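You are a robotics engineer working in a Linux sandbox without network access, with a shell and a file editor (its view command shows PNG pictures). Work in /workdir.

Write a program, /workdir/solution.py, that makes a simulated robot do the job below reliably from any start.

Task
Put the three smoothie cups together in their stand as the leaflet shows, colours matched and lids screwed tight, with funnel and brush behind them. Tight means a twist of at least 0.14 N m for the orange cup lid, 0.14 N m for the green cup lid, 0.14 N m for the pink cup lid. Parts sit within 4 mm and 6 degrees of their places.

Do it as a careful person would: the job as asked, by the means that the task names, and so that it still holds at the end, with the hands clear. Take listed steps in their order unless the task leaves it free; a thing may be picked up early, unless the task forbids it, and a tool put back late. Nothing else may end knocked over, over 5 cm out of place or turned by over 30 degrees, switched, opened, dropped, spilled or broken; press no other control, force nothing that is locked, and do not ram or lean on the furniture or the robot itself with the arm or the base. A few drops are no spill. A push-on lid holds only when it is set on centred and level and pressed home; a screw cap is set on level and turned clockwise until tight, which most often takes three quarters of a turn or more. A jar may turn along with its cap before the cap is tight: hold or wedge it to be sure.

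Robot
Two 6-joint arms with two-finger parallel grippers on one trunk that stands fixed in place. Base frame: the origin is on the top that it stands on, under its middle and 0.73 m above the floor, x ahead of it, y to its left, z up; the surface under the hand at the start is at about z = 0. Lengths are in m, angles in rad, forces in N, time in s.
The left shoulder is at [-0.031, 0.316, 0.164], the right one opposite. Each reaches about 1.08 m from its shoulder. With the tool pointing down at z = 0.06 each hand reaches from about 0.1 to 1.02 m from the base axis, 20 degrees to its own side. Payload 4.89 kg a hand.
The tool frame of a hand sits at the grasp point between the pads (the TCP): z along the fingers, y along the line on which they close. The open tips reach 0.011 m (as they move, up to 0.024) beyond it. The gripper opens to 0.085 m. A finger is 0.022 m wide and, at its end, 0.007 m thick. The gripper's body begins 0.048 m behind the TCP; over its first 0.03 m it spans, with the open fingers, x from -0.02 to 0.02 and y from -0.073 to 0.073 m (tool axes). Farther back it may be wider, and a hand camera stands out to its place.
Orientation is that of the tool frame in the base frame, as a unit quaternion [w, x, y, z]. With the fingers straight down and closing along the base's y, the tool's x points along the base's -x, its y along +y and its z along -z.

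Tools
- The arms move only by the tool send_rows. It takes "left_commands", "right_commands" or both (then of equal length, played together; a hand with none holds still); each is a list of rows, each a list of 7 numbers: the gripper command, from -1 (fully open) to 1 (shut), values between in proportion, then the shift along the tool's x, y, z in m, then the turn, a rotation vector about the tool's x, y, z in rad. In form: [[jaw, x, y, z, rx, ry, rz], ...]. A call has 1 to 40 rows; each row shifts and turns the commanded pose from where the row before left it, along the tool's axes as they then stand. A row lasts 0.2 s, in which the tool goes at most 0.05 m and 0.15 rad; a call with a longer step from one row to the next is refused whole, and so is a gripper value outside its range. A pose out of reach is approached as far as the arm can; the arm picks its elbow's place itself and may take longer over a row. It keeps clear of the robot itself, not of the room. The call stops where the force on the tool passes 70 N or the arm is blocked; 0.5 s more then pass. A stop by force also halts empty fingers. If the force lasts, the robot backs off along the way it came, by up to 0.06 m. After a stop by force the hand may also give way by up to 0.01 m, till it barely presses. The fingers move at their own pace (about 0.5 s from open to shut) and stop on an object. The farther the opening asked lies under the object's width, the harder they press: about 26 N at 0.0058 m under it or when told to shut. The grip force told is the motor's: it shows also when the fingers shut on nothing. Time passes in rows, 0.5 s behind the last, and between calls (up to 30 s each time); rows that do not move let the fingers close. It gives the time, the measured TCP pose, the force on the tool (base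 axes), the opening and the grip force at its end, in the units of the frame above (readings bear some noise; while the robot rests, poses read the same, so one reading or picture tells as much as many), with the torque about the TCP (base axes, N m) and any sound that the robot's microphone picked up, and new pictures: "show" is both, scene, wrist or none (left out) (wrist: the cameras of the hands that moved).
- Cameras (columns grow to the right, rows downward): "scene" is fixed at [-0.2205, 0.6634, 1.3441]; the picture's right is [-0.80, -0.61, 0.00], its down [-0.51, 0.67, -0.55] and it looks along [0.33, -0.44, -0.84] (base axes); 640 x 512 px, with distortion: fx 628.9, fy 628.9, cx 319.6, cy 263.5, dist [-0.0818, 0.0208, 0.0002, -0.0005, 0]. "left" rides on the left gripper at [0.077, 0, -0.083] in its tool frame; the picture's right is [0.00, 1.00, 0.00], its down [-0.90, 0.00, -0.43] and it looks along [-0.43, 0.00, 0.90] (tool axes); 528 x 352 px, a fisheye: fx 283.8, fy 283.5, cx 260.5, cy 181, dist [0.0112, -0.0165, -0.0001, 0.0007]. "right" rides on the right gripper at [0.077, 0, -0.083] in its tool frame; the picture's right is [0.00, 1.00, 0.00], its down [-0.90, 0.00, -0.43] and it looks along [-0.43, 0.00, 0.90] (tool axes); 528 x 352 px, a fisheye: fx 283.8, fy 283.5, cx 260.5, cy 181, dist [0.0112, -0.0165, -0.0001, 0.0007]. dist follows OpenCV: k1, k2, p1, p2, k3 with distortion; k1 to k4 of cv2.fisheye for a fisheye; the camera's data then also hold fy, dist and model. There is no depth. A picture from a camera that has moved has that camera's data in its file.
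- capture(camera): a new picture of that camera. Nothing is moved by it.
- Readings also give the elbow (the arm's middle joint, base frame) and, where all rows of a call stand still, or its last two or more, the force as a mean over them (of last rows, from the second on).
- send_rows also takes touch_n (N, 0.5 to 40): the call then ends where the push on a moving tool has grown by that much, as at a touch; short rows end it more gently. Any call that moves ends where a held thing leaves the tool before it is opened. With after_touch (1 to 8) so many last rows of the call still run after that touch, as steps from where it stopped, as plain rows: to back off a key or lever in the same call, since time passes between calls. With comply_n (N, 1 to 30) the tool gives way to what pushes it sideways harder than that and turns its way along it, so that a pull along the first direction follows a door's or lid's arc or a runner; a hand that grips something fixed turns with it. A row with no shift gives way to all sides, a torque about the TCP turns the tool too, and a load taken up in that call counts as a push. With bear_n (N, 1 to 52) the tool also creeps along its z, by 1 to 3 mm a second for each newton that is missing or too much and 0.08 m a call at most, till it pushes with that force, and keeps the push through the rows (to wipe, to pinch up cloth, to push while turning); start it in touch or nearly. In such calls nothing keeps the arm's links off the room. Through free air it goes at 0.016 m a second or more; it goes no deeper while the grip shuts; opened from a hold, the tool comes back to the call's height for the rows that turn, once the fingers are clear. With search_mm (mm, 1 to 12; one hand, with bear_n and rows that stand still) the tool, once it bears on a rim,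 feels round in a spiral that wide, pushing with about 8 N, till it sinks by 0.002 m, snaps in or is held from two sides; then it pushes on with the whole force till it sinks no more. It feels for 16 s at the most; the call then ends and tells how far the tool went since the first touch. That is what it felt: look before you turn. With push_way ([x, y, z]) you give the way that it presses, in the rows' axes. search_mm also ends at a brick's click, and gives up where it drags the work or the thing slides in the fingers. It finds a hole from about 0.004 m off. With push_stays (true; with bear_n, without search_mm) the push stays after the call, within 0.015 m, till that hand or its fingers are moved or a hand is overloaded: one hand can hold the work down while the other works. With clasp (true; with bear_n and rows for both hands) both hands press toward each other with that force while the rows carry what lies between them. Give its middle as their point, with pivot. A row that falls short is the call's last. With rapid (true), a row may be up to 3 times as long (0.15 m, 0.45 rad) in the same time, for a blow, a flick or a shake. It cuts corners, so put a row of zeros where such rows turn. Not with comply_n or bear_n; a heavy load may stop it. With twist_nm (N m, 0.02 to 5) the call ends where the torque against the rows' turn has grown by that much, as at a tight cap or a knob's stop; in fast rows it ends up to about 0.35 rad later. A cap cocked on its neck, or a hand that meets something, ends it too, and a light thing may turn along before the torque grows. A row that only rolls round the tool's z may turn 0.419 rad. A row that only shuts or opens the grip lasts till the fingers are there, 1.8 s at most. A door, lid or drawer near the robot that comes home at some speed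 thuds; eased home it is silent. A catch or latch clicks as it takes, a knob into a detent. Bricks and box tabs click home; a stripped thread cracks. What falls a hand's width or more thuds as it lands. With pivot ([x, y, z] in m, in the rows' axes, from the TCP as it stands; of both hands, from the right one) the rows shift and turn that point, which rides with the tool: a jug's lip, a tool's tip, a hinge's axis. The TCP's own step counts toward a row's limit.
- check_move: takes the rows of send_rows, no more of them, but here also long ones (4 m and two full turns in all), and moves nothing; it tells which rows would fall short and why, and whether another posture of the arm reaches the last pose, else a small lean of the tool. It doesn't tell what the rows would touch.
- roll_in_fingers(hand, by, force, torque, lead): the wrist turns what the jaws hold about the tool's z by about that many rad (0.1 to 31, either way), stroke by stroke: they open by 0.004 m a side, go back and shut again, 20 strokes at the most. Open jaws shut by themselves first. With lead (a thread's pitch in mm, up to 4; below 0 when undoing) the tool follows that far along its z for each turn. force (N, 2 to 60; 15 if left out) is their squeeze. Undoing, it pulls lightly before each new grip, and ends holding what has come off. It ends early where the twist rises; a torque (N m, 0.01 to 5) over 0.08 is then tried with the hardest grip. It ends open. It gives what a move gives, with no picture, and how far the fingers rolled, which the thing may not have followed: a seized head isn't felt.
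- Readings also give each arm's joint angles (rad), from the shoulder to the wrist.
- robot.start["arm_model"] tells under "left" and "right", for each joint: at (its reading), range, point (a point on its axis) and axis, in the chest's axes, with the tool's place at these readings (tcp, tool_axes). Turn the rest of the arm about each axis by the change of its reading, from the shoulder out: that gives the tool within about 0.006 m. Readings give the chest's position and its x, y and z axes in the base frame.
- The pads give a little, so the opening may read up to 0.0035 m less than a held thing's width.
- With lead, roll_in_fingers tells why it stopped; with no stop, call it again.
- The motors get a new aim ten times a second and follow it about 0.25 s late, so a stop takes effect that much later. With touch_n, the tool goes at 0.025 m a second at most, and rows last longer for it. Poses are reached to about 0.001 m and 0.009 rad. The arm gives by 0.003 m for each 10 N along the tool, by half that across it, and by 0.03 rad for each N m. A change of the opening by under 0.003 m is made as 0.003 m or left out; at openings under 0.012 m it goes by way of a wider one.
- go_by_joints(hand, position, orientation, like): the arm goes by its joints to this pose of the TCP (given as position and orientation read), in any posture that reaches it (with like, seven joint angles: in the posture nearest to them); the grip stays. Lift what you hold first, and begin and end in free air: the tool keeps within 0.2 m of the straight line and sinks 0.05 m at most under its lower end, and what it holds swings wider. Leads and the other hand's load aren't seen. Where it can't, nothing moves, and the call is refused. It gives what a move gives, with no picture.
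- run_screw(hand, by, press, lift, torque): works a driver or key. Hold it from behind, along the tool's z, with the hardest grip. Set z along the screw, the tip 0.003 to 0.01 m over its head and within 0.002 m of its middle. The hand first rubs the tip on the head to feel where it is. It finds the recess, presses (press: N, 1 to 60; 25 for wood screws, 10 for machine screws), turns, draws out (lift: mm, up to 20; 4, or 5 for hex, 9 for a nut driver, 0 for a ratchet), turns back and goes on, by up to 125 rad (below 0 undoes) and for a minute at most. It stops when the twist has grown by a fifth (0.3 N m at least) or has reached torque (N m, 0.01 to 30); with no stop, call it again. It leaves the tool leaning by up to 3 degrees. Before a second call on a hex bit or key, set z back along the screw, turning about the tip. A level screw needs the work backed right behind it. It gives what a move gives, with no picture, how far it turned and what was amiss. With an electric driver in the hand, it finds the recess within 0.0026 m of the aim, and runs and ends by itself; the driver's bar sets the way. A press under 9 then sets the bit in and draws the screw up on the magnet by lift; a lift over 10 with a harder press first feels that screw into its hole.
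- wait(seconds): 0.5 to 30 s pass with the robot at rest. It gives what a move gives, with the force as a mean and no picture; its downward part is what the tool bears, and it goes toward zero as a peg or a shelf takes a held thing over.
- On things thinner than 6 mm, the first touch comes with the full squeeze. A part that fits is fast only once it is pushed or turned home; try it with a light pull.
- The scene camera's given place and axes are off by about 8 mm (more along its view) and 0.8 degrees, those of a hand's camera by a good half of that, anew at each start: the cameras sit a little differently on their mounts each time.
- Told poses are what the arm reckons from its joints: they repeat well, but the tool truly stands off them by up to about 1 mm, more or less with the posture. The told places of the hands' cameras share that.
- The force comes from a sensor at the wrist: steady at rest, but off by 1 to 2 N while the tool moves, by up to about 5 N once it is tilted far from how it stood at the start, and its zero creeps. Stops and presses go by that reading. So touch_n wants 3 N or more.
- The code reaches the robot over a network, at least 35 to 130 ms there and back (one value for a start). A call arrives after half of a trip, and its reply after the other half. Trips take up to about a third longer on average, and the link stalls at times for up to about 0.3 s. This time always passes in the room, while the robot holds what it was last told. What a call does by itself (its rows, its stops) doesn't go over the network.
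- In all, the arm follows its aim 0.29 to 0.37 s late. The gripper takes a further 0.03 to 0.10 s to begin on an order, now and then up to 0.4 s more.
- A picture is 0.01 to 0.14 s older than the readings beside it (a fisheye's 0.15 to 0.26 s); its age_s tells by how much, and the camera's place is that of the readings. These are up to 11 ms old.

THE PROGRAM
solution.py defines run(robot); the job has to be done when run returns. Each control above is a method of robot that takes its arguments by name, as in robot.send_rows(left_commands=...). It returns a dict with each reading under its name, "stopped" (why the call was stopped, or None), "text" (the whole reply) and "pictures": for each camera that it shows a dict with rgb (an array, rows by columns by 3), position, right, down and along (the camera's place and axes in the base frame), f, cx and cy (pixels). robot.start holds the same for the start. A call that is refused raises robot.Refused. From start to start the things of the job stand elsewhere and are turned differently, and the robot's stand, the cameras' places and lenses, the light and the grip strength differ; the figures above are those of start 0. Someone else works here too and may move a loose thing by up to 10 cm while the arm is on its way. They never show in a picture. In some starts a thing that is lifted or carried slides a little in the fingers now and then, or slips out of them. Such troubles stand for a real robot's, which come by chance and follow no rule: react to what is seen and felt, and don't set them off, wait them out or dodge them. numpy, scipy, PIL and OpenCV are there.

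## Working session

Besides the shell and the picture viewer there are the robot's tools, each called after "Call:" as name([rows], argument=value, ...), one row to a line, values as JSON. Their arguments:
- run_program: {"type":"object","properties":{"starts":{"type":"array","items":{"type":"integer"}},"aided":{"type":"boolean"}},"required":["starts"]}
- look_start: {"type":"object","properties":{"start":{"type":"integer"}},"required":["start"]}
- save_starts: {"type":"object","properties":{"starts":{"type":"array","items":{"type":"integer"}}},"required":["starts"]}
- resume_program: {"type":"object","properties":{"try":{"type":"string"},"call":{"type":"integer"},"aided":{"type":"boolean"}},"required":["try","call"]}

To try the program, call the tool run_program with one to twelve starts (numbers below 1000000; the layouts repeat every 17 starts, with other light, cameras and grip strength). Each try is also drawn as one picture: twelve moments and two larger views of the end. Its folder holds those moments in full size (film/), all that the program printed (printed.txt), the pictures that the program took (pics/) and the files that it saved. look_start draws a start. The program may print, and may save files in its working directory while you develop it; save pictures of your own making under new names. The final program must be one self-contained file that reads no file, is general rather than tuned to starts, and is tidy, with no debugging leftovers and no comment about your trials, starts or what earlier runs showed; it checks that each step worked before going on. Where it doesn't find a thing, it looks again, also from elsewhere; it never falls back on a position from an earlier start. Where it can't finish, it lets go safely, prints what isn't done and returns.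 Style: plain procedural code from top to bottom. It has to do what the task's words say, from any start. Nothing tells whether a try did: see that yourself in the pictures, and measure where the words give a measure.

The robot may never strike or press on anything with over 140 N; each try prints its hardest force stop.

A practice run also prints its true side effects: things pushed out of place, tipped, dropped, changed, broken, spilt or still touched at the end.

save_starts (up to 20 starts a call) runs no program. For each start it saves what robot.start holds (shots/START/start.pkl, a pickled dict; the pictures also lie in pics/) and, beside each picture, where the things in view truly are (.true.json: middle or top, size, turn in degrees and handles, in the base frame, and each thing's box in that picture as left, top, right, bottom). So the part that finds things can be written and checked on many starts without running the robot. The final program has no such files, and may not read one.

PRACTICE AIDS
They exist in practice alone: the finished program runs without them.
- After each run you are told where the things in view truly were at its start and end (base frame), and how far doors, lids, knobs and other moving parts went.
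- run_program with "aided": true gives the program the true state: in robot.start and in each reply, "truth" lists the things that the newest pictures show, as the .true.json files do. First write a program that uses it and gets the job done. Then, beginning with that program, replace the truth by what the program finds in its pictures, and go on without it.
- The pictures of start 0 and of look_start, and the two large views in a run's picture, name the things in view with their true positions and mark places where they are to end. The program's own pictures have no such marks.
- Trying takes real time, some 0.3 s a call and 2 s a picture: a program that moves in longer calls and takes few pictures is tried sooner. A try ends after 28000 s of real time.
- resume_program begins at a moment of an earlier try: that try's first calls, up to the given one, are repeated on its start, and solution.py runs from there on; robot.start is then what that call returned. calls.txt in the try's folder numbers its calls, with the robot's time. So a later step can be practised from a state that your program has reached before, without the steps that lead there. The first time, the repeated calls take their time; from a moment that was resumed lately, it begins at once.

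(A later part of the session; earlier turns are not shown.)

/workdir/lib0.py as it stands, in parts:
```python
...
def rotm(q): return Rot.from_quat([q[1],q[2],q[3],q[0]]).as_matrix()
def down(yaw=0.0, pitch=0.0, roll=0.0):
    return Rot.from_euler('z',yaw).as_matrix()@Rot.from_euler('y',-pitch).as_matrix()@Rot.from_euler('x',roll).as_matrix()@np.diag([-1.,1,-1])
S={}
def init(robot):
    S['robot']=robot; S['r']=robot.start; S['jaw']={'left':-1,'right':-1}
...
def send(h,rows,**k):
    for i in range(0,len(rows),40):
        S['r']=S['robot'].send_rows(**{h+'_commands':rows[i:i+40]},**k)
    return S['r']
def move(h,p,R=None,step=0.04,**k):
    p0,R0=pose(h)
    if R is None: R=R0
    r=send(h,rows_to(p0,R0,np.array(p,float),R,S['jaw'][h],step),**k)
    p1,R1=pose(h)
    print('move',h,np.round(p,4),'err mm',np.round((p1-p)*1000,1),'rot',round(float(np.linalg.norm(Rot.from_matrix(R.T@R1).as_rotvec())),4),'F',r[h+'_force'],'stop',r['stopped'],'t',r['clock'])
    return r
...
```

```bash
cd /workdir; ls runs/002_start0 runs/002_start0/pics; head -70 runs/002_start0/printed.txt; head -8 runs/002_start0/calls.txt
```

```text
runs/002_start0:
calls.txt
film
film.png
pics
printed.txt
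solution.py

runs/002_start0/pics:
000_left.json
000_left.png
000_right.json
000_right.png
000_scene.json
000_scene.png
003_left.json
003_left.png
008_left.json
008_left.png
012_left.json
012_left.png
017_left.json
017_left.png
022_left.json
022_left.png
026_left.json
026_left.png
031_left.json
031_left.png
035_left.json
035_left.png
038_left.json
038_left.png
042_left.json
042_left.png
047_left.json
047_left.png
050_left.json
050_left.png
055_left.json
055_left.png
059_left.json
059_left.png
064_right.json
064_right.png
068_right.json
068_right.png
073_right.json
073_right.png
076_right.json
076_right.png
079_scene.json
079_scene.png
move left [0.36 0.1  0.33] err mm [-0.1  0.  -0.1] rot 0.004 F [-0.4, -0.8, -0.3] stop None t 1.5
clock: 1.5
left_position: [0.3599, 0.1, 0.3299]
left_orientation: [0.0, 0.0, 1.0, -0.002]
left_force: [-0.4, -0.8, -0.3]
left_ft_torque: [0.13, -0.06, -0.01]
left_finger_gap: 0.0853
left_grip_force: 0.0
left_joint angles: [0.506, -0.178, 0.0, 1.775, 1.6, 1.569, 0.506]
left_elbow: [-0.0089, 0.45, 0.582]
right_position: [0.3972, -0.3959, 0.3209]
right_orientation: [0.0, -0.001, 1.0, 0.001]
right_force: [0.2, 0.1, 0.0]
right_ft_torque: [-0.02, 0.02, 0.0]
right_finger_gap: 0.0853
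right_grip_force: 0.1
right_joint angles: [-0.337, -0.44, 0.0, 1.974, 1.532, 1.569, -0.339]
right_elbow: [-0.109, -0.353, 0.5489]
left joints allow a turn about the tool's z of: [3.491, -2.443]
chest position: [-0.0002, -0.0001, 0.1641]
chest axes: [[1.0, 0.0001, 0.0], [-0.0001, 1.0, 0.0], [0.0, 0.0, 1.0]]
['stopped', 'text', 'clock', 'left_position', 'left_orientation', 'left_force', 'left_ft_torque', 'left_finger_gap', 'left_grip_force', 'left_joint angles', 'left_elbow', 'right_position', 'right_orientation', 'right_force', 'right_ft_torque', 'right_finger_gap', 'right_grip_force', 'right_joint angles', 'right_elbow', "left joints allow a turn about the tool's z of", 'chest position', 'chest axes', 'truth', 'pictures']
taken
['stopped', 'text', 'taken', 'truth', 'pictures']
{'position': array([0.2826, 0.0989, 0.413 ]), 'right': array([7.e-04, 1.e+00, 1.e-04]), 'down': array([ 9.028e-01, -7.000e-04,  4.301e-01]), 'along': array([ 4.301e-01, -2.000e-04, -9.028e-01]), 'f': 283.8, 'cx': 260.5, 'cy': 181.0, 'fy': 283.5, 'dist': array([ 0.0112, -0.0165, -0.0001,  0.0007]), 'model': 'fisheye', 'age_s': 0.228}
move left [0.475 0.22  0.285] err mm [-0.6 -0.1  1.2] rot 0.0045 F [-1.4, 1.0, -0.3] stop None t 4.4
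move left [0.525 0.22  0.235] err mm [ 0.4  0.6 -0.9] rot 0.0057 F [-1.2, 0.6, -1.0] stop None t 5.5
move left [0.405 0.22  0.185] err mm [ 0.6 -0.5 -0.1] rot 0.0065 F [-0.7, 1.7, -0.7] stop None t 8.2
move left [0.455 0.22  0.135] err mm [-0.7 -0.5  0.7] rot 0.0076 F [-1.0, 1.5, -0.3] stop None t 9.3
move left [0.475 0.08  0.285] err mm [-0.4 -0.7 -1.4] rot 0.0036 F [-1.1, 0.8, 0.0] stop None t 12.4
move left [0.525 0.08  0.235] err mm [-0.2  0.   0.9] rot 0.0066 F [-1.6, 0.3, -0.2] stop None t 13.6
move left [0.405 0.08  0.185] err mm [ 0.3  0.5 -0.1] rot 0.0033 F [-1.2, 1.0, -0.6] stop None t 16.2
move left [0.455 0.08  0.135] err mm [ 0.  -0.2 -0.5] rot 0.003 F [-0.9, 0.5, -0.1] stop None t 17.4
move left [ 0.475 -0.05   0.285] err mm [-0.2 -0.2  0.4] rot 0.0022 F [-1.3, 1.9, -1.4] stop None t 20.2
move left [ 0.525 -0.05   0.235] err mm [ 0.8 -0.6  0.1] rot 0.003 F [-1.6, 0.9, -0.6] stop None t 21.4
move left [ 0.405 -0.05   0.185] err mm [-0.2  1.  -0.2] rot 0.0033 F [-0.7, 1.9, -0.2] stop None t 24.0
move left [ 0.455 -0.05   0.135] err mm [ 0.  -0.2 -0.1] rot 0.0057 F [-1.5, 0.5, -0.2] stop None t 25.2
move left [0.33 0.1  0.2 ] err mm [ 0.6  0.  -0.3] rot 0.0085 F [0.3, 0.5, -0.3] stop None t 28.2
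move left [0.31 0.1  0.09] err mm [-1.1  1.   0.5] rot 0.0075 F [0.4, -0.3, 0.0] stop None t 30.7
move left [0.2  0.1  0.09] err mm [ 0.7 -0.4  0.1] rot 0.007 F [-2.1, 1.4, -1.3] stop None t 33.6
move left [0.3  0.1  0.25] err mm [-0.1 -0.5 -0.5] rot 0.0049 F [0.0, -0.1, -0.6] stop None t 36.5
move left [0.4  0.4  0.25] err mm [ 0.5 -0.3 -0.1] rot 0.0028 F [0.1, -0.5, -1.1] stop None t 38.9
move left [0.42  0.416 0.16 ] err mm [ 0.5 -0.6  0. ] rot 0.006 F [-0.7, 0.5, -0.5] stop None t 41.4
move left [0.325 0.411 0.16 ] err mm [-0.2 -0.4 -1.2] rot 0.0092 F [0.0, -0.1, -1.0] stop None t 43.9
move left [0.325 0.411 0.07 ] err mm [-0.2 -0.2  0.6] rot 0.006 F [0.2, 0.5, -0.3] stop None t 45.2
move left [0.28  0.315 0.16 ] err mm [-0.2  1.5 -0.1] rot 0.0057 F [-0.7, 0.1, 0.0] stop None t 47.9
move left [0.27  0.315 0.09 ] err mm [-0.4 -0.9  0.7] rot 0.0092 F [-0.7, 0.2, -0.2] stop None t 49.0
move left [0.3   0.315 0.3  ] err mm [-0.5  0.3 -0.2] rot 0.0045 F [-0.8, -0.2, -0.7] stop None t 52.1
move right [ 0.36 -0.25  0.25] err mm [-0.3 -0.2  0.3] rot 0.0028 F [0.1, -0.4, 0.4] stop None t 53.8
move right [ 0.38 -0.25  0.08] err mm [ 0.1  0.8 -0.4] rot 0.0028 F [0.2, -0.3, 0.6] stop None t 56.7
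move right [ 0.38 -0.25  0.25] err mm [ 0.  -0.5  0.7] rot 0.002 F [-0.1, -0.2, 0.1] stop None t 59.6
move right [ 0.3  -0.25  0.2 ] err mm [-0.2  0.   0.2] rot 0.0065 F [0.1, 0.0, 0.2] stop None t 63.1
move right [ 0.3  -0.25  0.13] err mm [ 0.4  0.1 -1. ] rot 0.0047 F [-0.3, -0.6, -1.2] stop None t 66.8
move right [ 0.38 -0.25  0.3 ] err mm [ 0.6 -0.4  0.5] rot 0.004 F [0.1, -0.3, -0.3] stop None t 70.9
1 1.5 s send_rows
2 2.6 s wait
3 2.7 s capture
4 4.4 s send_rows
5 5.5 s send_rows
6 6.6 s wait
7 6.7 s capture
8 8.2 s send_rows
```

View /workdir/runs/002_start0/film.png

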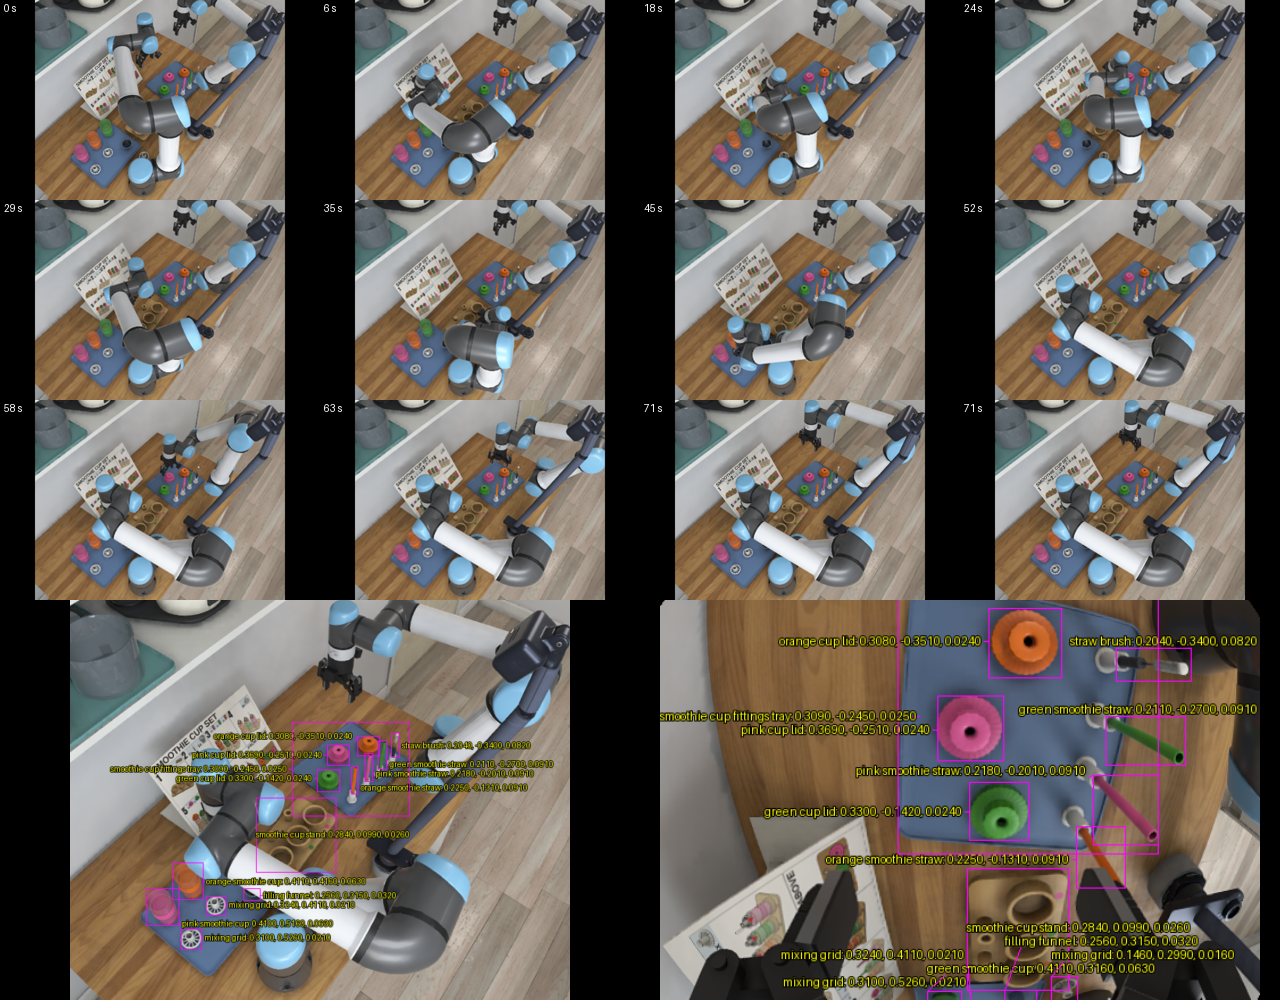

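```bash
cd /workdir; python3 - <<'E'
import cv2, numpy as np
d='runs/002_start0/pics/'
def g(n): return cv2.resize(cv2.rotate(cv2.imread(d+n+'.png'),cv2.ROTATE_180),None,fx=1.8,fy=1.8,interpolation=cv2.INTER_CUBIC)
cv2.imwrite('tmp/a.png',np.vstack([np.hstack([g('008_left'),g('017_left')]),np.hstack([g('026_left'),g('012_left')]),np.hstack([g('022_left'),g('031_left')])]))
def g(n): return cv2.resize(cv2.rotate(cv2.imread(d+n+'.png'),cv2.ROTATE_180),None,fx=1.25,fy=1.25,interpolation=cv2.INTER_CUBIC)
cv2.imwrite('tmp/b.png',np.vstack([np.hstack([g('035_left'),g('038_left'),g('042_left')]),np.hstack([g('047_left'),g('050_left'),g('055_left')]),np.hstack([g('059_left'),g('064_right'),g('068_right')]),np.hstack([g('073_right'),g('076_right'),g('003_left')])]))
E
```

```text
(no output)
```

View /workdir/tmp/a.png

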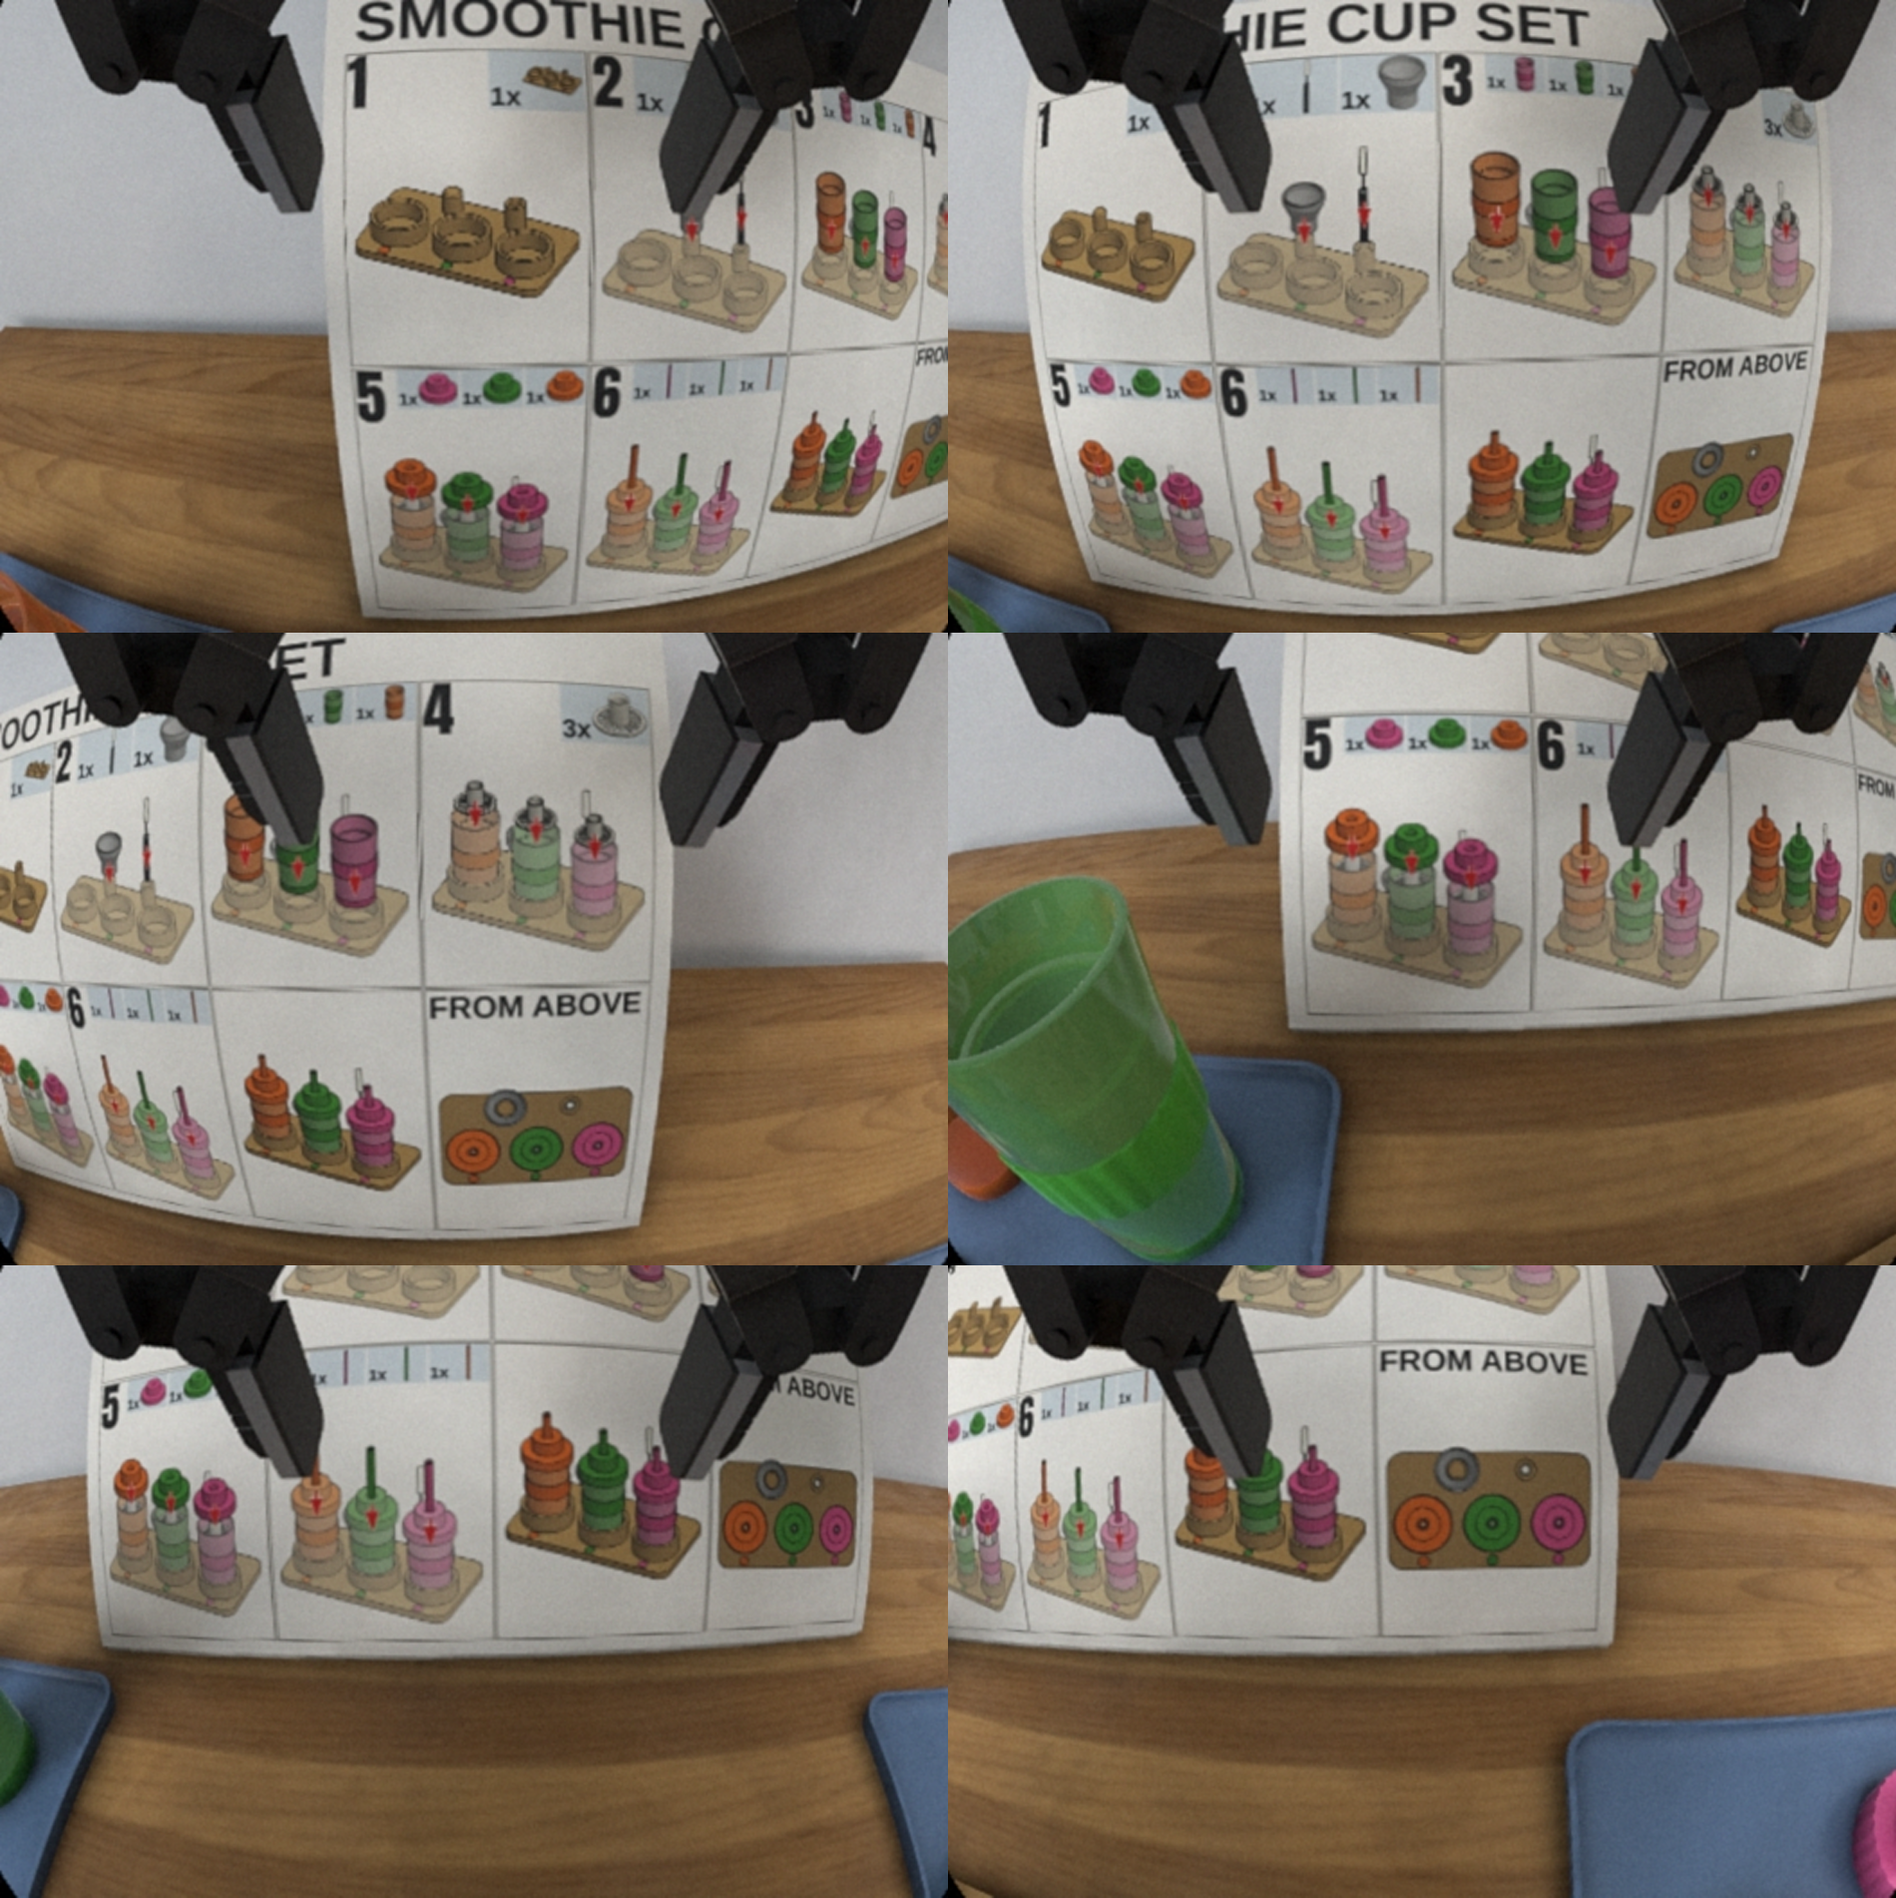

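View /workdir/tmp/b.png

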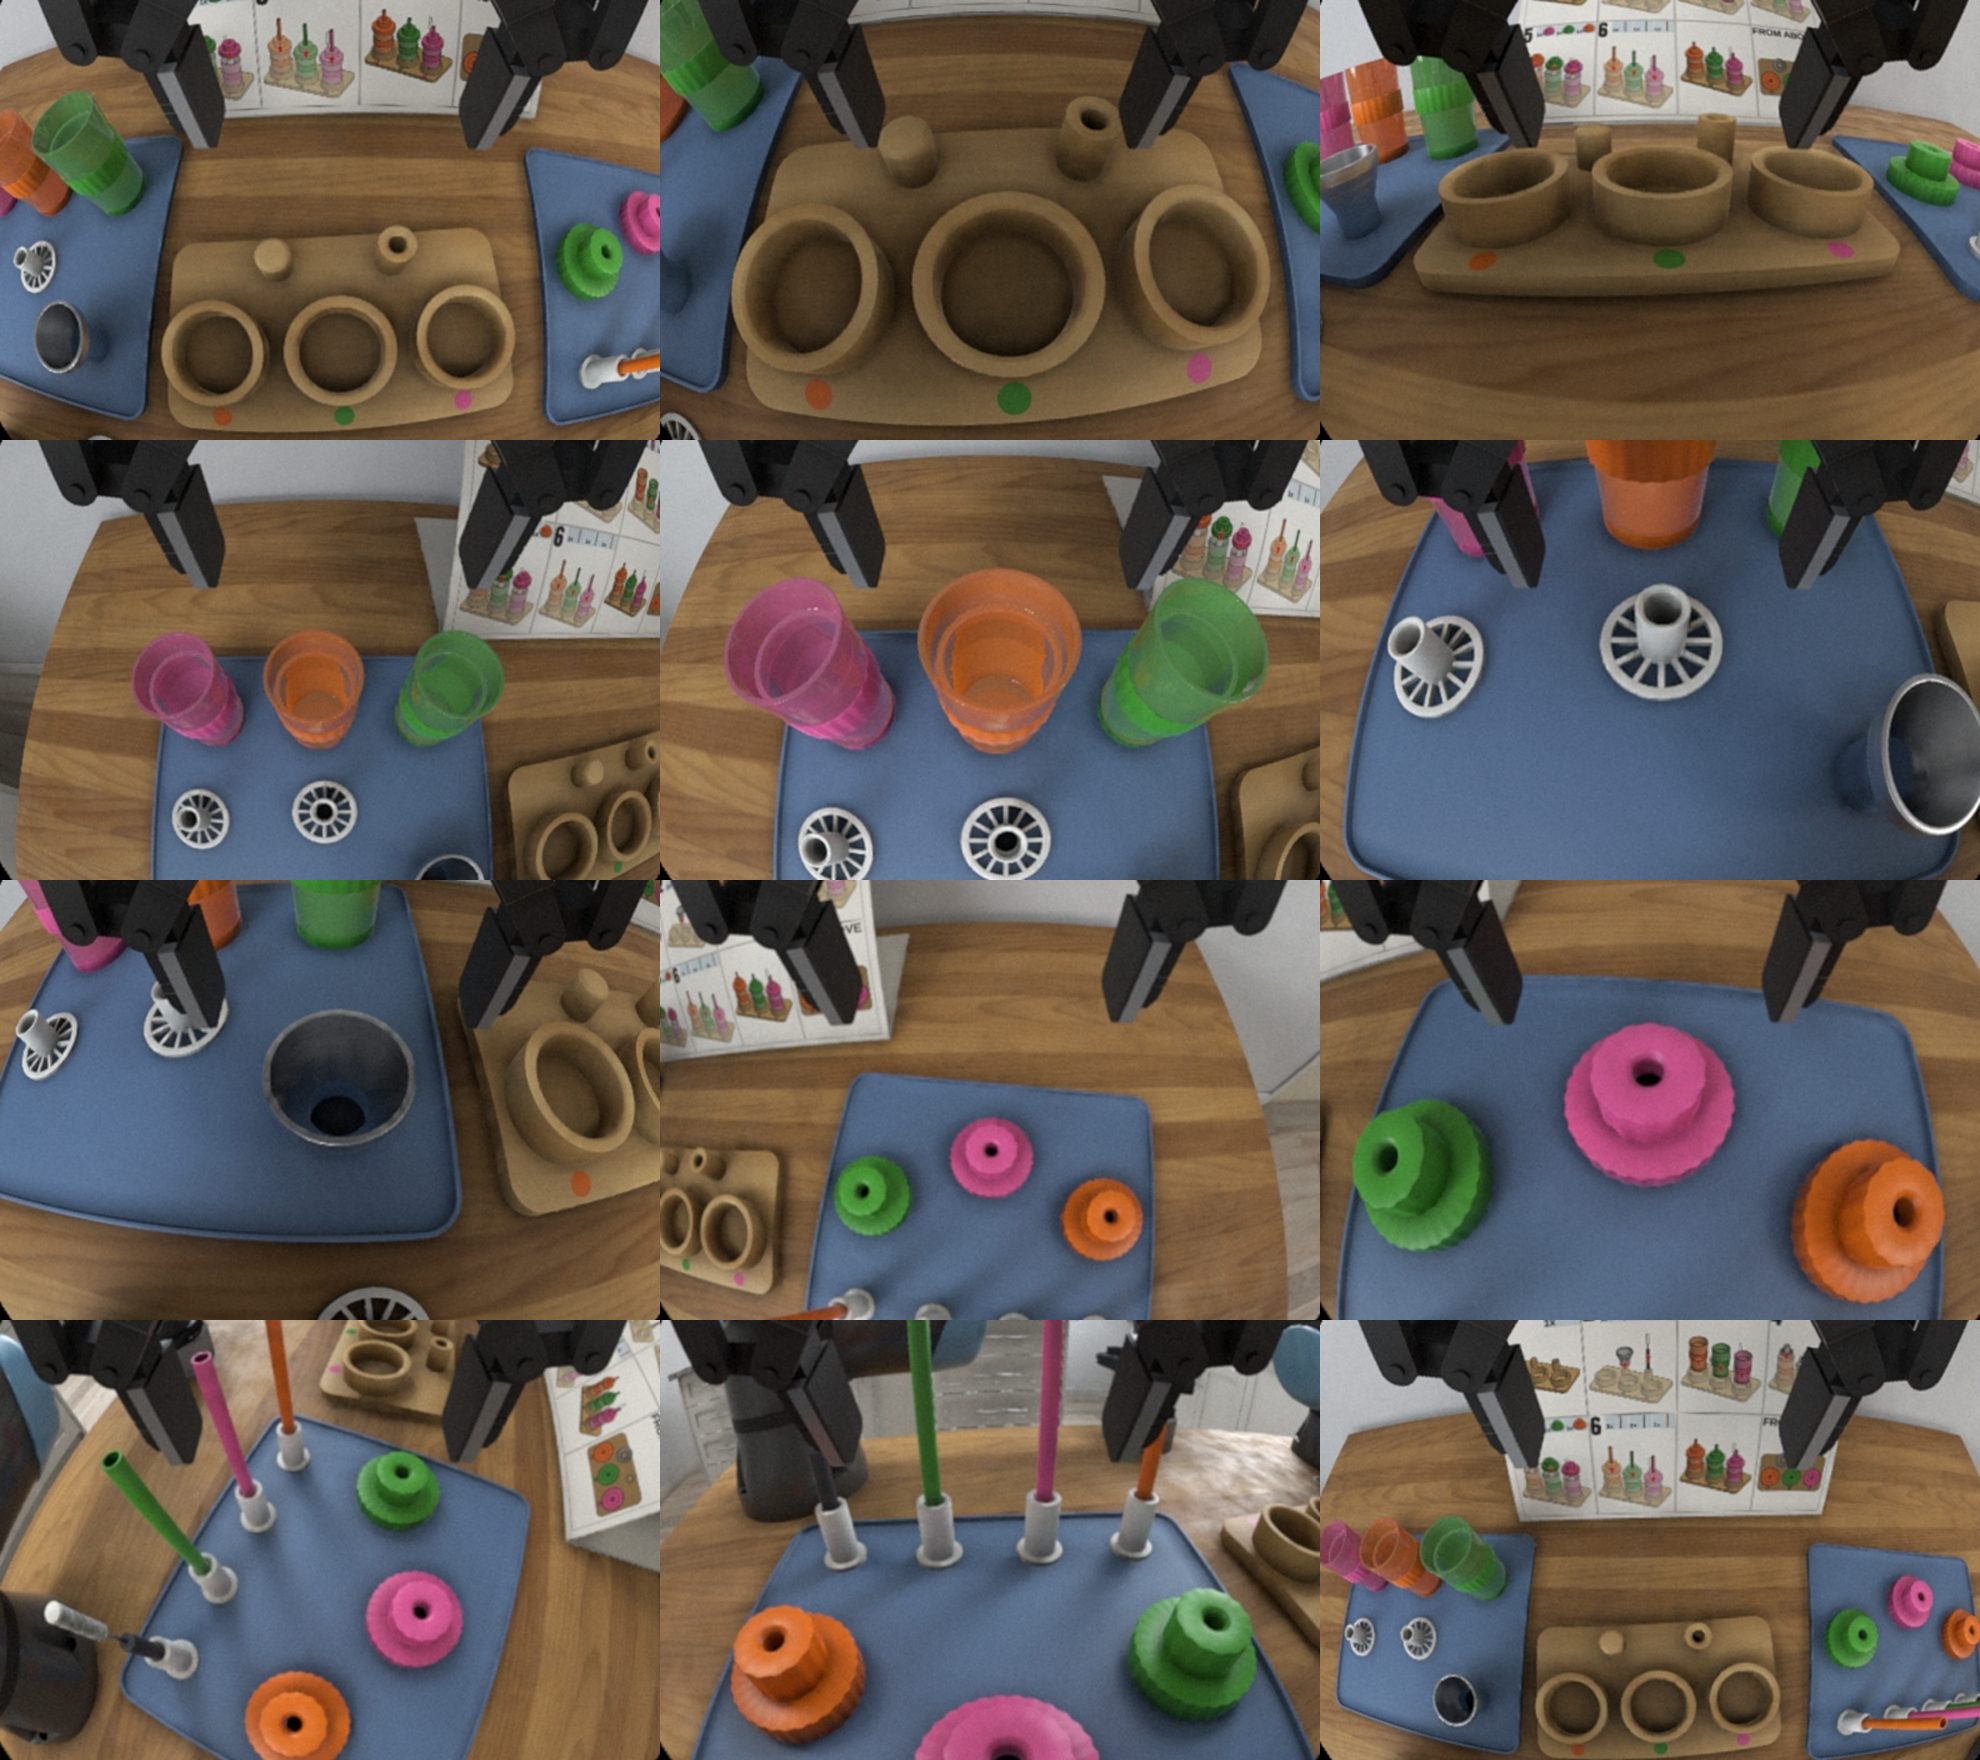

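```bash
cd /workdir; cat > e2.py <<'E'
LOG=[]
def snap(h,tag):
    r=S['robot'].wait(seconds=0.5); S['r']=r
    c=S['robot'].capture(camera=h)
    LOG.append(dict(hand=h,tag=tag,pic=c['pictures'][h],p=np.array(r[h+'_position']),R=rotm(r[h+'_orientation']),truth=c.get('truth'),gap=r[h+'_finger_gap'],q=r[h+'_joint angles']))
def aim(h,target,yaw,z,pitch=0.0,fwd=0.0):
    R=down(yaw,pitch)
    cam=R@np.array([0.077,0,-0.083]); al=R@np.array([-0.43+fwd,0,0.9]); al/=np.linalg.norm(al)
    t=(target[2]-(z+cam[2]))/al[2]
    p=np.array(target)-al*t-cam
    move(h,p,R)
def T(name):
    out={}
    for t in S['robot'].start['truth']:
        if t['name']==name: out[tuple(t['centre'])]=t
    return [np.array(k) for k in out]
def run(robot):
    init(robot)
    print(type(robot.start['truth']), robot.start['truth'][:1] if isinstance(robot.start['truth'],list) else robot.start['truth'].keys())
    st=T('smoothie cup stand')[0]
    move('right',[0.45,-0.4,0.33],down())
    h='left'
    move(h,[0.36,0.10,0.3],down())
    for yaw,z in ((0,0.25),(1.5,0.22),(2.6,0.2),(1.3,0.14),(0,0.12),(-1.3,0.14),(-1.7,0.22)):
        aim(h,[st[0],st[1],0.02],yaw,z,fwd=0.2); snap(h,'stand')
    move(h,[0.36,0.10,0.25],down())
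    for yaw,z,pt in ((0,0.1,0.4),(0.6,0.1,0.5),(-0.6,0.1,0.5)):
        aim(h,[st[0],st[1],0.02],yaw,z,pt,fwd=0.1); snap(h,'stand')
    move(h,[0.33,0.20,0.25],down())
    for nm,zs in (('orange smoothie cup',(0.2,0.17)),('filling funnel',(0.16,0.15))):
        c=T(nm)[0]; c[2]*=1.8
        for yaw,z in ((0,zs[0]),(1.3,zs[1]),(-1.3,zs[1]),(-2.4,zs[1])):
            aim(h,c,yaw,z,fwd=0.2); snap(h,nm)
        move(h,[0.4,0.35,0.25],down(-0.5))
    move(h,[0.45,0.55,0.33],down())
    h='right'
    move(h,[0.36,0.0,0.3],down())
    for yaw,z in ((0,0.25),(1.5,0.22),(1.3,0.14),(0,0.12),(-1.3,0.14),(-2.2,0.22)):
        aim(h,[st[0],st[1],0.02],yaw,z,fwd=0.2); snap(h,'stand')
    move(h,[0.36,0.0,0.3],down())
    c=T('pink cup lid')[0]
    for yaw,z in ((0,0.22),(1.3,0.22),(2.3,0.22),(2.3,0.12),(1.3,0.12)):
        aim(h,c,yaw,z,fwd=0.2); snap(h,'lid')
    move(h,[0.38,-0.25,0.25],down(1.3))
    for nm in ('pink smoothie straw','straw brush'):
        c=T(nm)[0]
        for yaw,z in ((1.57,0.22),(2.5,0.21),(0.6,0.21)):
            move(h,[c[0],c[1],z],down(yaw)); snap(h,nm)
    move(h,[0.38,-0.25,0.3],down(0))
    for j in (-0.5,0,0.5,0.75,1):
        send(h,[[j,0,0,0,0,0,0]]); print(j,S['r']['right_finger_gap'],S['r']['right_grip_force']); snap(h,'jaw')
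    pickle.dump(LOG,open('log.pkl','wb'))
E
cat lib0.py e2.py > solution.py
```

```text
(no output)
```

Call:
run_program(starts=[0,8], aided=true)

```text
start 0: the program ran to its end; ended at 160 s after 131 calls; force stops 0; side effects: none; picture: runs/003_start0/film.png
truly, at the start (base frame, m): smoothie cup stand middle [0.284, 0.099, 0.026], turned -87.0 degrees; orange smoothie cup middle [0.411, 0.416, 0.063], turned -90.0 degrees; mixing grid middle [0.31, 0.526, 0.021], turned -90.0 degrees; orange smoothie straw middle [0.225, -0.131, 0.091], turned -96.0 degrees; green smoothie cup middle [0.411, 0.316, 0.063], turned -90.0 degrees; mixing grid middle [0.146, 0.299, 0.016], turned 156.0 degrees; green smoothie straw middle [0.211, -0.27, 0.091], turned -96.0 degrees; pink smoothie cup middle [0.41, 0.516, 0.063], turned -90.0 degrees; mixing grid middle [0.324, 0.411, 0.021], turned 60.0 degrees; pink smoothie straw middle [0.218, -0.201, 0.091], turned -96.0 degrees; filling funnel middle [0.256, 0.315, 0.032], turned -90.0 degrees; straw brush middle [0.204, -0.34, 0.082], turned -96.0 degrees; orange cup lid middle [0.308, -0.351, 0.024], turned -96.0 degrees; green cup lid middle [0.33, -0.142, 0.024], turned -96.0 degrees; pink cup lid middle [0.369, -0.251, 0.024], turned -96.0 degrees; smoothie cup leaflet middle [0.599, 0.078, 0.133], turned -88.0 degrees
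truly, at the end (base frame, m): smoothie cup stand middle [0.284, 0.099, 0.026], turned -87.0 degrees; orange smoothie cup middle [0.411, 0.416, 0.063], turned -90.0 degrees; mixing grid middle [0.31, 0.526, 0.021], turned -90.0 degrees; orange smoothie straw middle [0.225, -0.131, 0.091], turned -96.0 degrees; green smoothie cup middle [0.411, 0.316, 0.063], turned -90.0 degrees; mixing grid middle [0.146, 0.299, 0.016], turned 156.0 degrees; green smoothie straw middle [0.211, -0.27, 0.091], turned -96.0 degrees; pink smoothie cup middle [0.41, 0.516, 0.063], turned -90.0 degrees; mixing grid middle [0.324, 0.411, 0.021], turned 60.0 degrees; pink smoothie straw middle [0.218, -0.201, 0.091], turned -96.0 degrees; filling funnel middle [0.256, 0.315, 0.032], turned -90.0 degrees; straw brush middle [0.204, -0.34, 0.082], turned -96.0 degrees; orange cup lid middle [0.308, -0.351, 0.024], turned -96.0 degrees; green cup lid middle [0.33, -0.142, 0.024], turned -96.0 degrees; pink cup lid middle [0.369, -0.251, 0.024], turned -96.0 degrees; smoothie cup fittings tray middle [0.309, -0.245, 0.025], turned -96.0 degrees
.4] stop None t 75.8
move left [0.4  0.35 0.25] err mm [ 0.2  0.  -0.3] rot 0.0023 F [-0.4, 0.0, -0.3] stop None t 80.4
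move left [0.45 0.55 0.33] err mm [-0.5 -0.3  1.6] rot 0.0063 F [-0.2, -0.1, -0.6] stop None t 82.4
move right [0.36 0.   0.3 ] err mm [ 0.8 -0.1 -1.7] rot 0.0028 F [0.4, -0.4, 0.4] stop None t 85.4
move right [0.281 0.099 0.25 ] err mm [ 1.2  0.5 -0.1] rot 0.0085 F [0.1, -0.5, -0.2] stop None t 87.0
move right [0.2843 0.1037 0.22  ] err mm [-0.4  0.3  0.4] rot 0.005 F [0.4, 0.0, 0.2] stop None t 91.0
move right [0.2907 0.1232 0.14  ] err mm [ 0.2 -0.3 -0.1] rot 0.0032 F [0.1, -0.3, 0.4] stop None t 93.6
move right [0.3142 0.099  0.12  ] err mm [-0.2 -0.2  1.1] rot 0.0045 F [-0.1, -0.3, 0.1] stop None t 97.5
move right [0.2907 0.0748 0.14  ] err mm [ 0.2  0.4 -0.3] rot 0.007 F [0.3, 0.3, -0.1] stop None t 101.4
move right [0.2812 0.0952 0.22  ] err mm [ 2.1 -1.7 -4.1] rot 0.0584 F [0.7, -0.6, 0.0] stop None t 104.7
move right [0.36 0.   0.3 ] err mm [-0.9 -0.3  0.7] rot 0.0045 F [-0.1, -0.4, 0.2] stop None t 109.8
move right [ 0.3747 -0.251   0.22  ] err mm [ 0.5 -0.1  1.2] rot 0.0045 F [0.1, 0.3, 0.3] stop None t 111.9
move right [ 0.3705 -0.2455  0.22  ] err mm [ 0.1  0.  -0.3] rot 0.0067 F [0.2, -0.5, 0.5] stop None t 115.8
move right [ 0.3652 -0.2467  0.22  ] err mm [ 0.1 -0.4  0. ] rot 0.0046 F [0.5, -0.3, 0.0] stop None t 119.2
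move right [ 0.3482 -0.2277  0.12  ] err mm [-1.1 -0.2  0.3] rot 0.0066 F [0.1, -0.3, 0.2] stop None t 121.7
move right [ 0.3774 -0.2209  0.12  ] err mm [ 0.5  0.3 -0.5] rot 0.0105 F [-0.4, -0.4, 0.6] stop None t 125.2
move right [ 0.38 -0.25  0.25] err mm [-0.8  0.   0. ] rot 0.0057 F [0.1, -0.1, -0.1] stop None t 127.9
move right [ 0.218 -0.201  0.22 ] err mm [ 0.4 -0.9 -0.6] rot 0.0087 F [0.5, -0.2, 0.5] stop None t 129.6
move right [ 0.218 -0.201  0.21 ] err mm [-0.2  0.3  0.2] rot 0.0073 F [0.1, -0.1, 0.3] stop None t 132.9
move right [ 0.218 -0.201  0.21 ] err mm [0.2 0.6 0. ] rot 0.0084 F [0.1, -0.4, 0.2] stop None t 137.6
move right [ 0.204 -0.34   0.22 ] err mm [ 2.5 34.3 -1.9] rot 0.2348 F [0.1, 0.3, 0.1] stop None t 140.7
move right [ 0.204 -0.34   0.21 ] err mm [ 1.6 33.6  8. ] rot 1.149 F [0.2, 0.1, 0.0] stop None t 142.7
move right [ 0.204 -0.34   0.21 ] err mm [ 1.7 33.6  8. ] rot 0.7511 F [0.2, 0.1, 0.0] stop None t 144.8
move right [ 0.38 -0.25  0.3 ] err mm [ 1.1  0.8 -0.8] rot 0.0049 F [-0.2, -0.4, -0.4] stop None t 148.7
-0.5 0.064 0.1
0 0.042 0.1
0.5 0.0211 0.1
0.75 0.0099 0.1
1 0.0 19.4

start 8: the program ran to its end; ended at 158 s after 131 calls; force stops 0; side effects: none; picture: runs/003_start8/film.png
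truly, at the start (base frame, m): smoothie cup stand middle [0.316, 0.088, 0.026], turned -101.0 degrees; orange smoothie cup middle [0.404, 0.42, 0.063], turned -89.0 degrees; mixing grid middle [0.303, 0.529, 0.021], turned -89.0 degrees; orange smoothie straw middle [0.227, -0.138, 0.091], turned -94.0 degrees; green smoothie cup middle [0.405, 0.32, 0.063], turned -89.0 degrees; mixing grid middle [0.161, 0.302, 0.016], turned -72.0 degrees; green smoothie straw middle [0.218, -0.278, 0.091], turned -94.0 degrees; pink smoothie cup middle [0.403, 0.52, 0.063], turned -89.0 degrees; mixing grid middle [0.319, 0.42, 0.021], turned 168.0 degrees; pink smoothie straw middle [0.222, -0.208, 0.091], turned -94.0 degrees; filling funnel middle [0.25, 0.318, 0.032], turned -89.0 degrees; straw brush middle [0.214, -0.347, 0.082], turned -94.0 degrees; orange cup lid middle [0.318, -0.354, 0.024], turned -94.0 degrees; green cup lid middle [0.332, -0.144, 0.024], turned -94.0 degrees; pink cup lid middle [0.375, -0.252, 0.024], turned -94.0 degrees; smoothie cup leaflet middle [0.607, 0.104, 0.133], turned -87.0 degrees
truly, at the end (base frame, m): smoothie cup stand middle [0.316, 0.088, 0.026], turned -101.0 degrees; orange smoothie cup middle [0.404, 0.42, 0.063], turned -89.0 degrees; mixing grid middle [0.303, 0.529, 0.021], turned -89.0 degrees; orange smoothie straw middle [0.227, -0.138, 0.091], turned -94.0 degrees; green smoothie cup middle [0.405, 0.32, 0.063], turned -89.0 degrees; mixing grid middle [0.161, 0.302, 0.016], turned -72.0 degrees; green smoothie straw middle [0.218, -0.278, 0.091], turned -94.0 degrees; pink smoothie cup middle [0.403, 0.52, 0.063], turned -89.0 degrees; mixing grid middle [0.319, 0.42, 0.021], turned 168.0 degrees; pink smoothie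 straw middle [0.222, -0.208, 0.091], turned -94.0 degrees; filling funnel middle [0.25, 0.318, 0.032], turned -89.0 degrees; straw brush middle [0.214, -0.347, 0.082], turned -94.0 degrees; orange cup lid middle [0.318, -0.354, 0.024], turned -94.0 degrees; green cup lid middle [0.332, -0.144, 0.024], turned -94.0 degrees; pink cup lid middle [0.375, -0.252, 0.024], turned -94.0 degrees; smoothie cup fittings tray middle [0.315, -0.249, 0.025], turned -94.0 degrees
op None t 74.8
move left [0.4  0.35 0.25] err mm [ 0.  -0.4  0.4] rot 0.0062 F [-0.4, -0.6, 0.1] stop None t 79.6
move left [0.45 0.55 0.33] err mm [-0.3  1.3 -0.3] rot 0.0094 F [-0.6, -1.2, 0.1] stop None t 81.5
move right [0.36 0.   0.3 ] err mm [-0.2  0.5  0.2] rot 0.0028 F [-0.5, 0.0, -0.1] stop None t 84.5
move right [0.313 0.088 0.25 ] err mm [ 0.3 -0.4  0.5] rot 0.0035 F [-0.9, 0.0, -0.1] stop None t 85.7
move right [0.3163 0.0927 0.22  ] err mm [ 0.3  0.5 -0.1] rot 0.0051 F [-0.3, -0.2, 0.6] stop None t 89.7
move right [0.3227 0.1122 0.14  ] err mm [-0.1 -1.1 -0.6] rot 0.0108 F [-0.2, -0.4, 0.0] stop None t 92.1
move right [0.3462 0.088  0.12  ] err mm [ 0.2  0.2 -0.1] rot 0.0082 F [-0.7, 0.1, 0.4] stop None t 96.0
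move right [0.3227 0.0638 0.14  ] err mm [0.2 0.4 0.3] rot 0.0041 F [-0.3, -0.1, 0.1] stop None t 99.7
move right [0.3132 0.0842 0.22  ] err mm [-0.  -0.7 -0.2] rot 0.007 F [0.1, 0.1, -0.4] stop None t 102.9
move right [0.36 0.   0.3 ] err mm [-0.2 -0.2  0.3] rot 0.0045 F [-0.2, 0.1, 0.0] stop None t 107.9
move right [ 0.3807 -0.252   0.22  ] err mm [-2.7  0.  -0.3] rot 0.0049 F [-0.2, 0.1, -0.3] stop None t 110.0
move right [ 0.3765 -0.2465  0.22  ] err mm [ 0.3  0.  -0.1] rot 0.0038 F [0.2, -0.2, 0.3] stop None t 113.8
move right [ 0.3712 -0.2477  0.22  ] err mm [ 0.3  0.1 -0.2] rot 0.0047 F [0.2, -0.1, 0.3] stop None t 117.2
move right [ 0.3542 -0.2287  0.12  ] err mm [-0.2 -0.1  0.2] rot 0.0047 F [-0.5, 0.3, -0.3] stop None t 119.5
move right [ 0.3834 -0.2219  0.12  ] err mm [ 0.6 -0.5 -0.1] rot 0.002 F [-0.3, -0.2, 0.1] stop None t 122.9
move right [ 0.38 -0.25  0.25] err mm [-0.5  0.5  0.3] rot 0.0048 F [0.0, 0.2, -0.4] stop None t 125.5
move right [ 0.222 -0.208  0.22 ] err mm [ 0.4  0.7 -0.6] rot 0.0096 F [0.1, -0.1, 0.5] stop None t 127.2
move right [ 0.222 -0.208  0.21 ] err mm [-0.1 -0.3  0.3] rot 0.0064 F [0.0, 0.5, 0.5] stop None t 130.4
move right [ 0.222 -0.208  0.21 ] err mm [-0.1 -0.5  0.5] rot 0.0011 F [-0.2, 0.4, 0.5] stop None t 135.0
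move right [ 0.214 -0.347  0.22 ] err mm [ 1.  26.2 -1.2] rot 0.1806 F [-0.6, 0.4, 0.1] stop None t 138.0
move right [ 0.214 -0.347  0.21 ] err mm [ 1.  25.5  8.7] rot 1.075 F [0.1, -0.2, -0.2] stop None t 140.0
move right [ 0.214 -0.347  0.21 ] err mm [ 1.  25.5  8.8] rot 0.8236 F [-0.1, 0.2, -0.3] stop None t 142.0
move right [ 0.38 -0.25  0.3 ] err mm [ 0.9  0.1 -0.4] rot 0.006 F [-0.5, 0.1, 0.4] stop None t 146.1
-0.5 0.0641 0.0
0 0.0419 0.1
0.5 0.0212 0.1
0.75 0.0101 0.1
1 0.0 20.1
```

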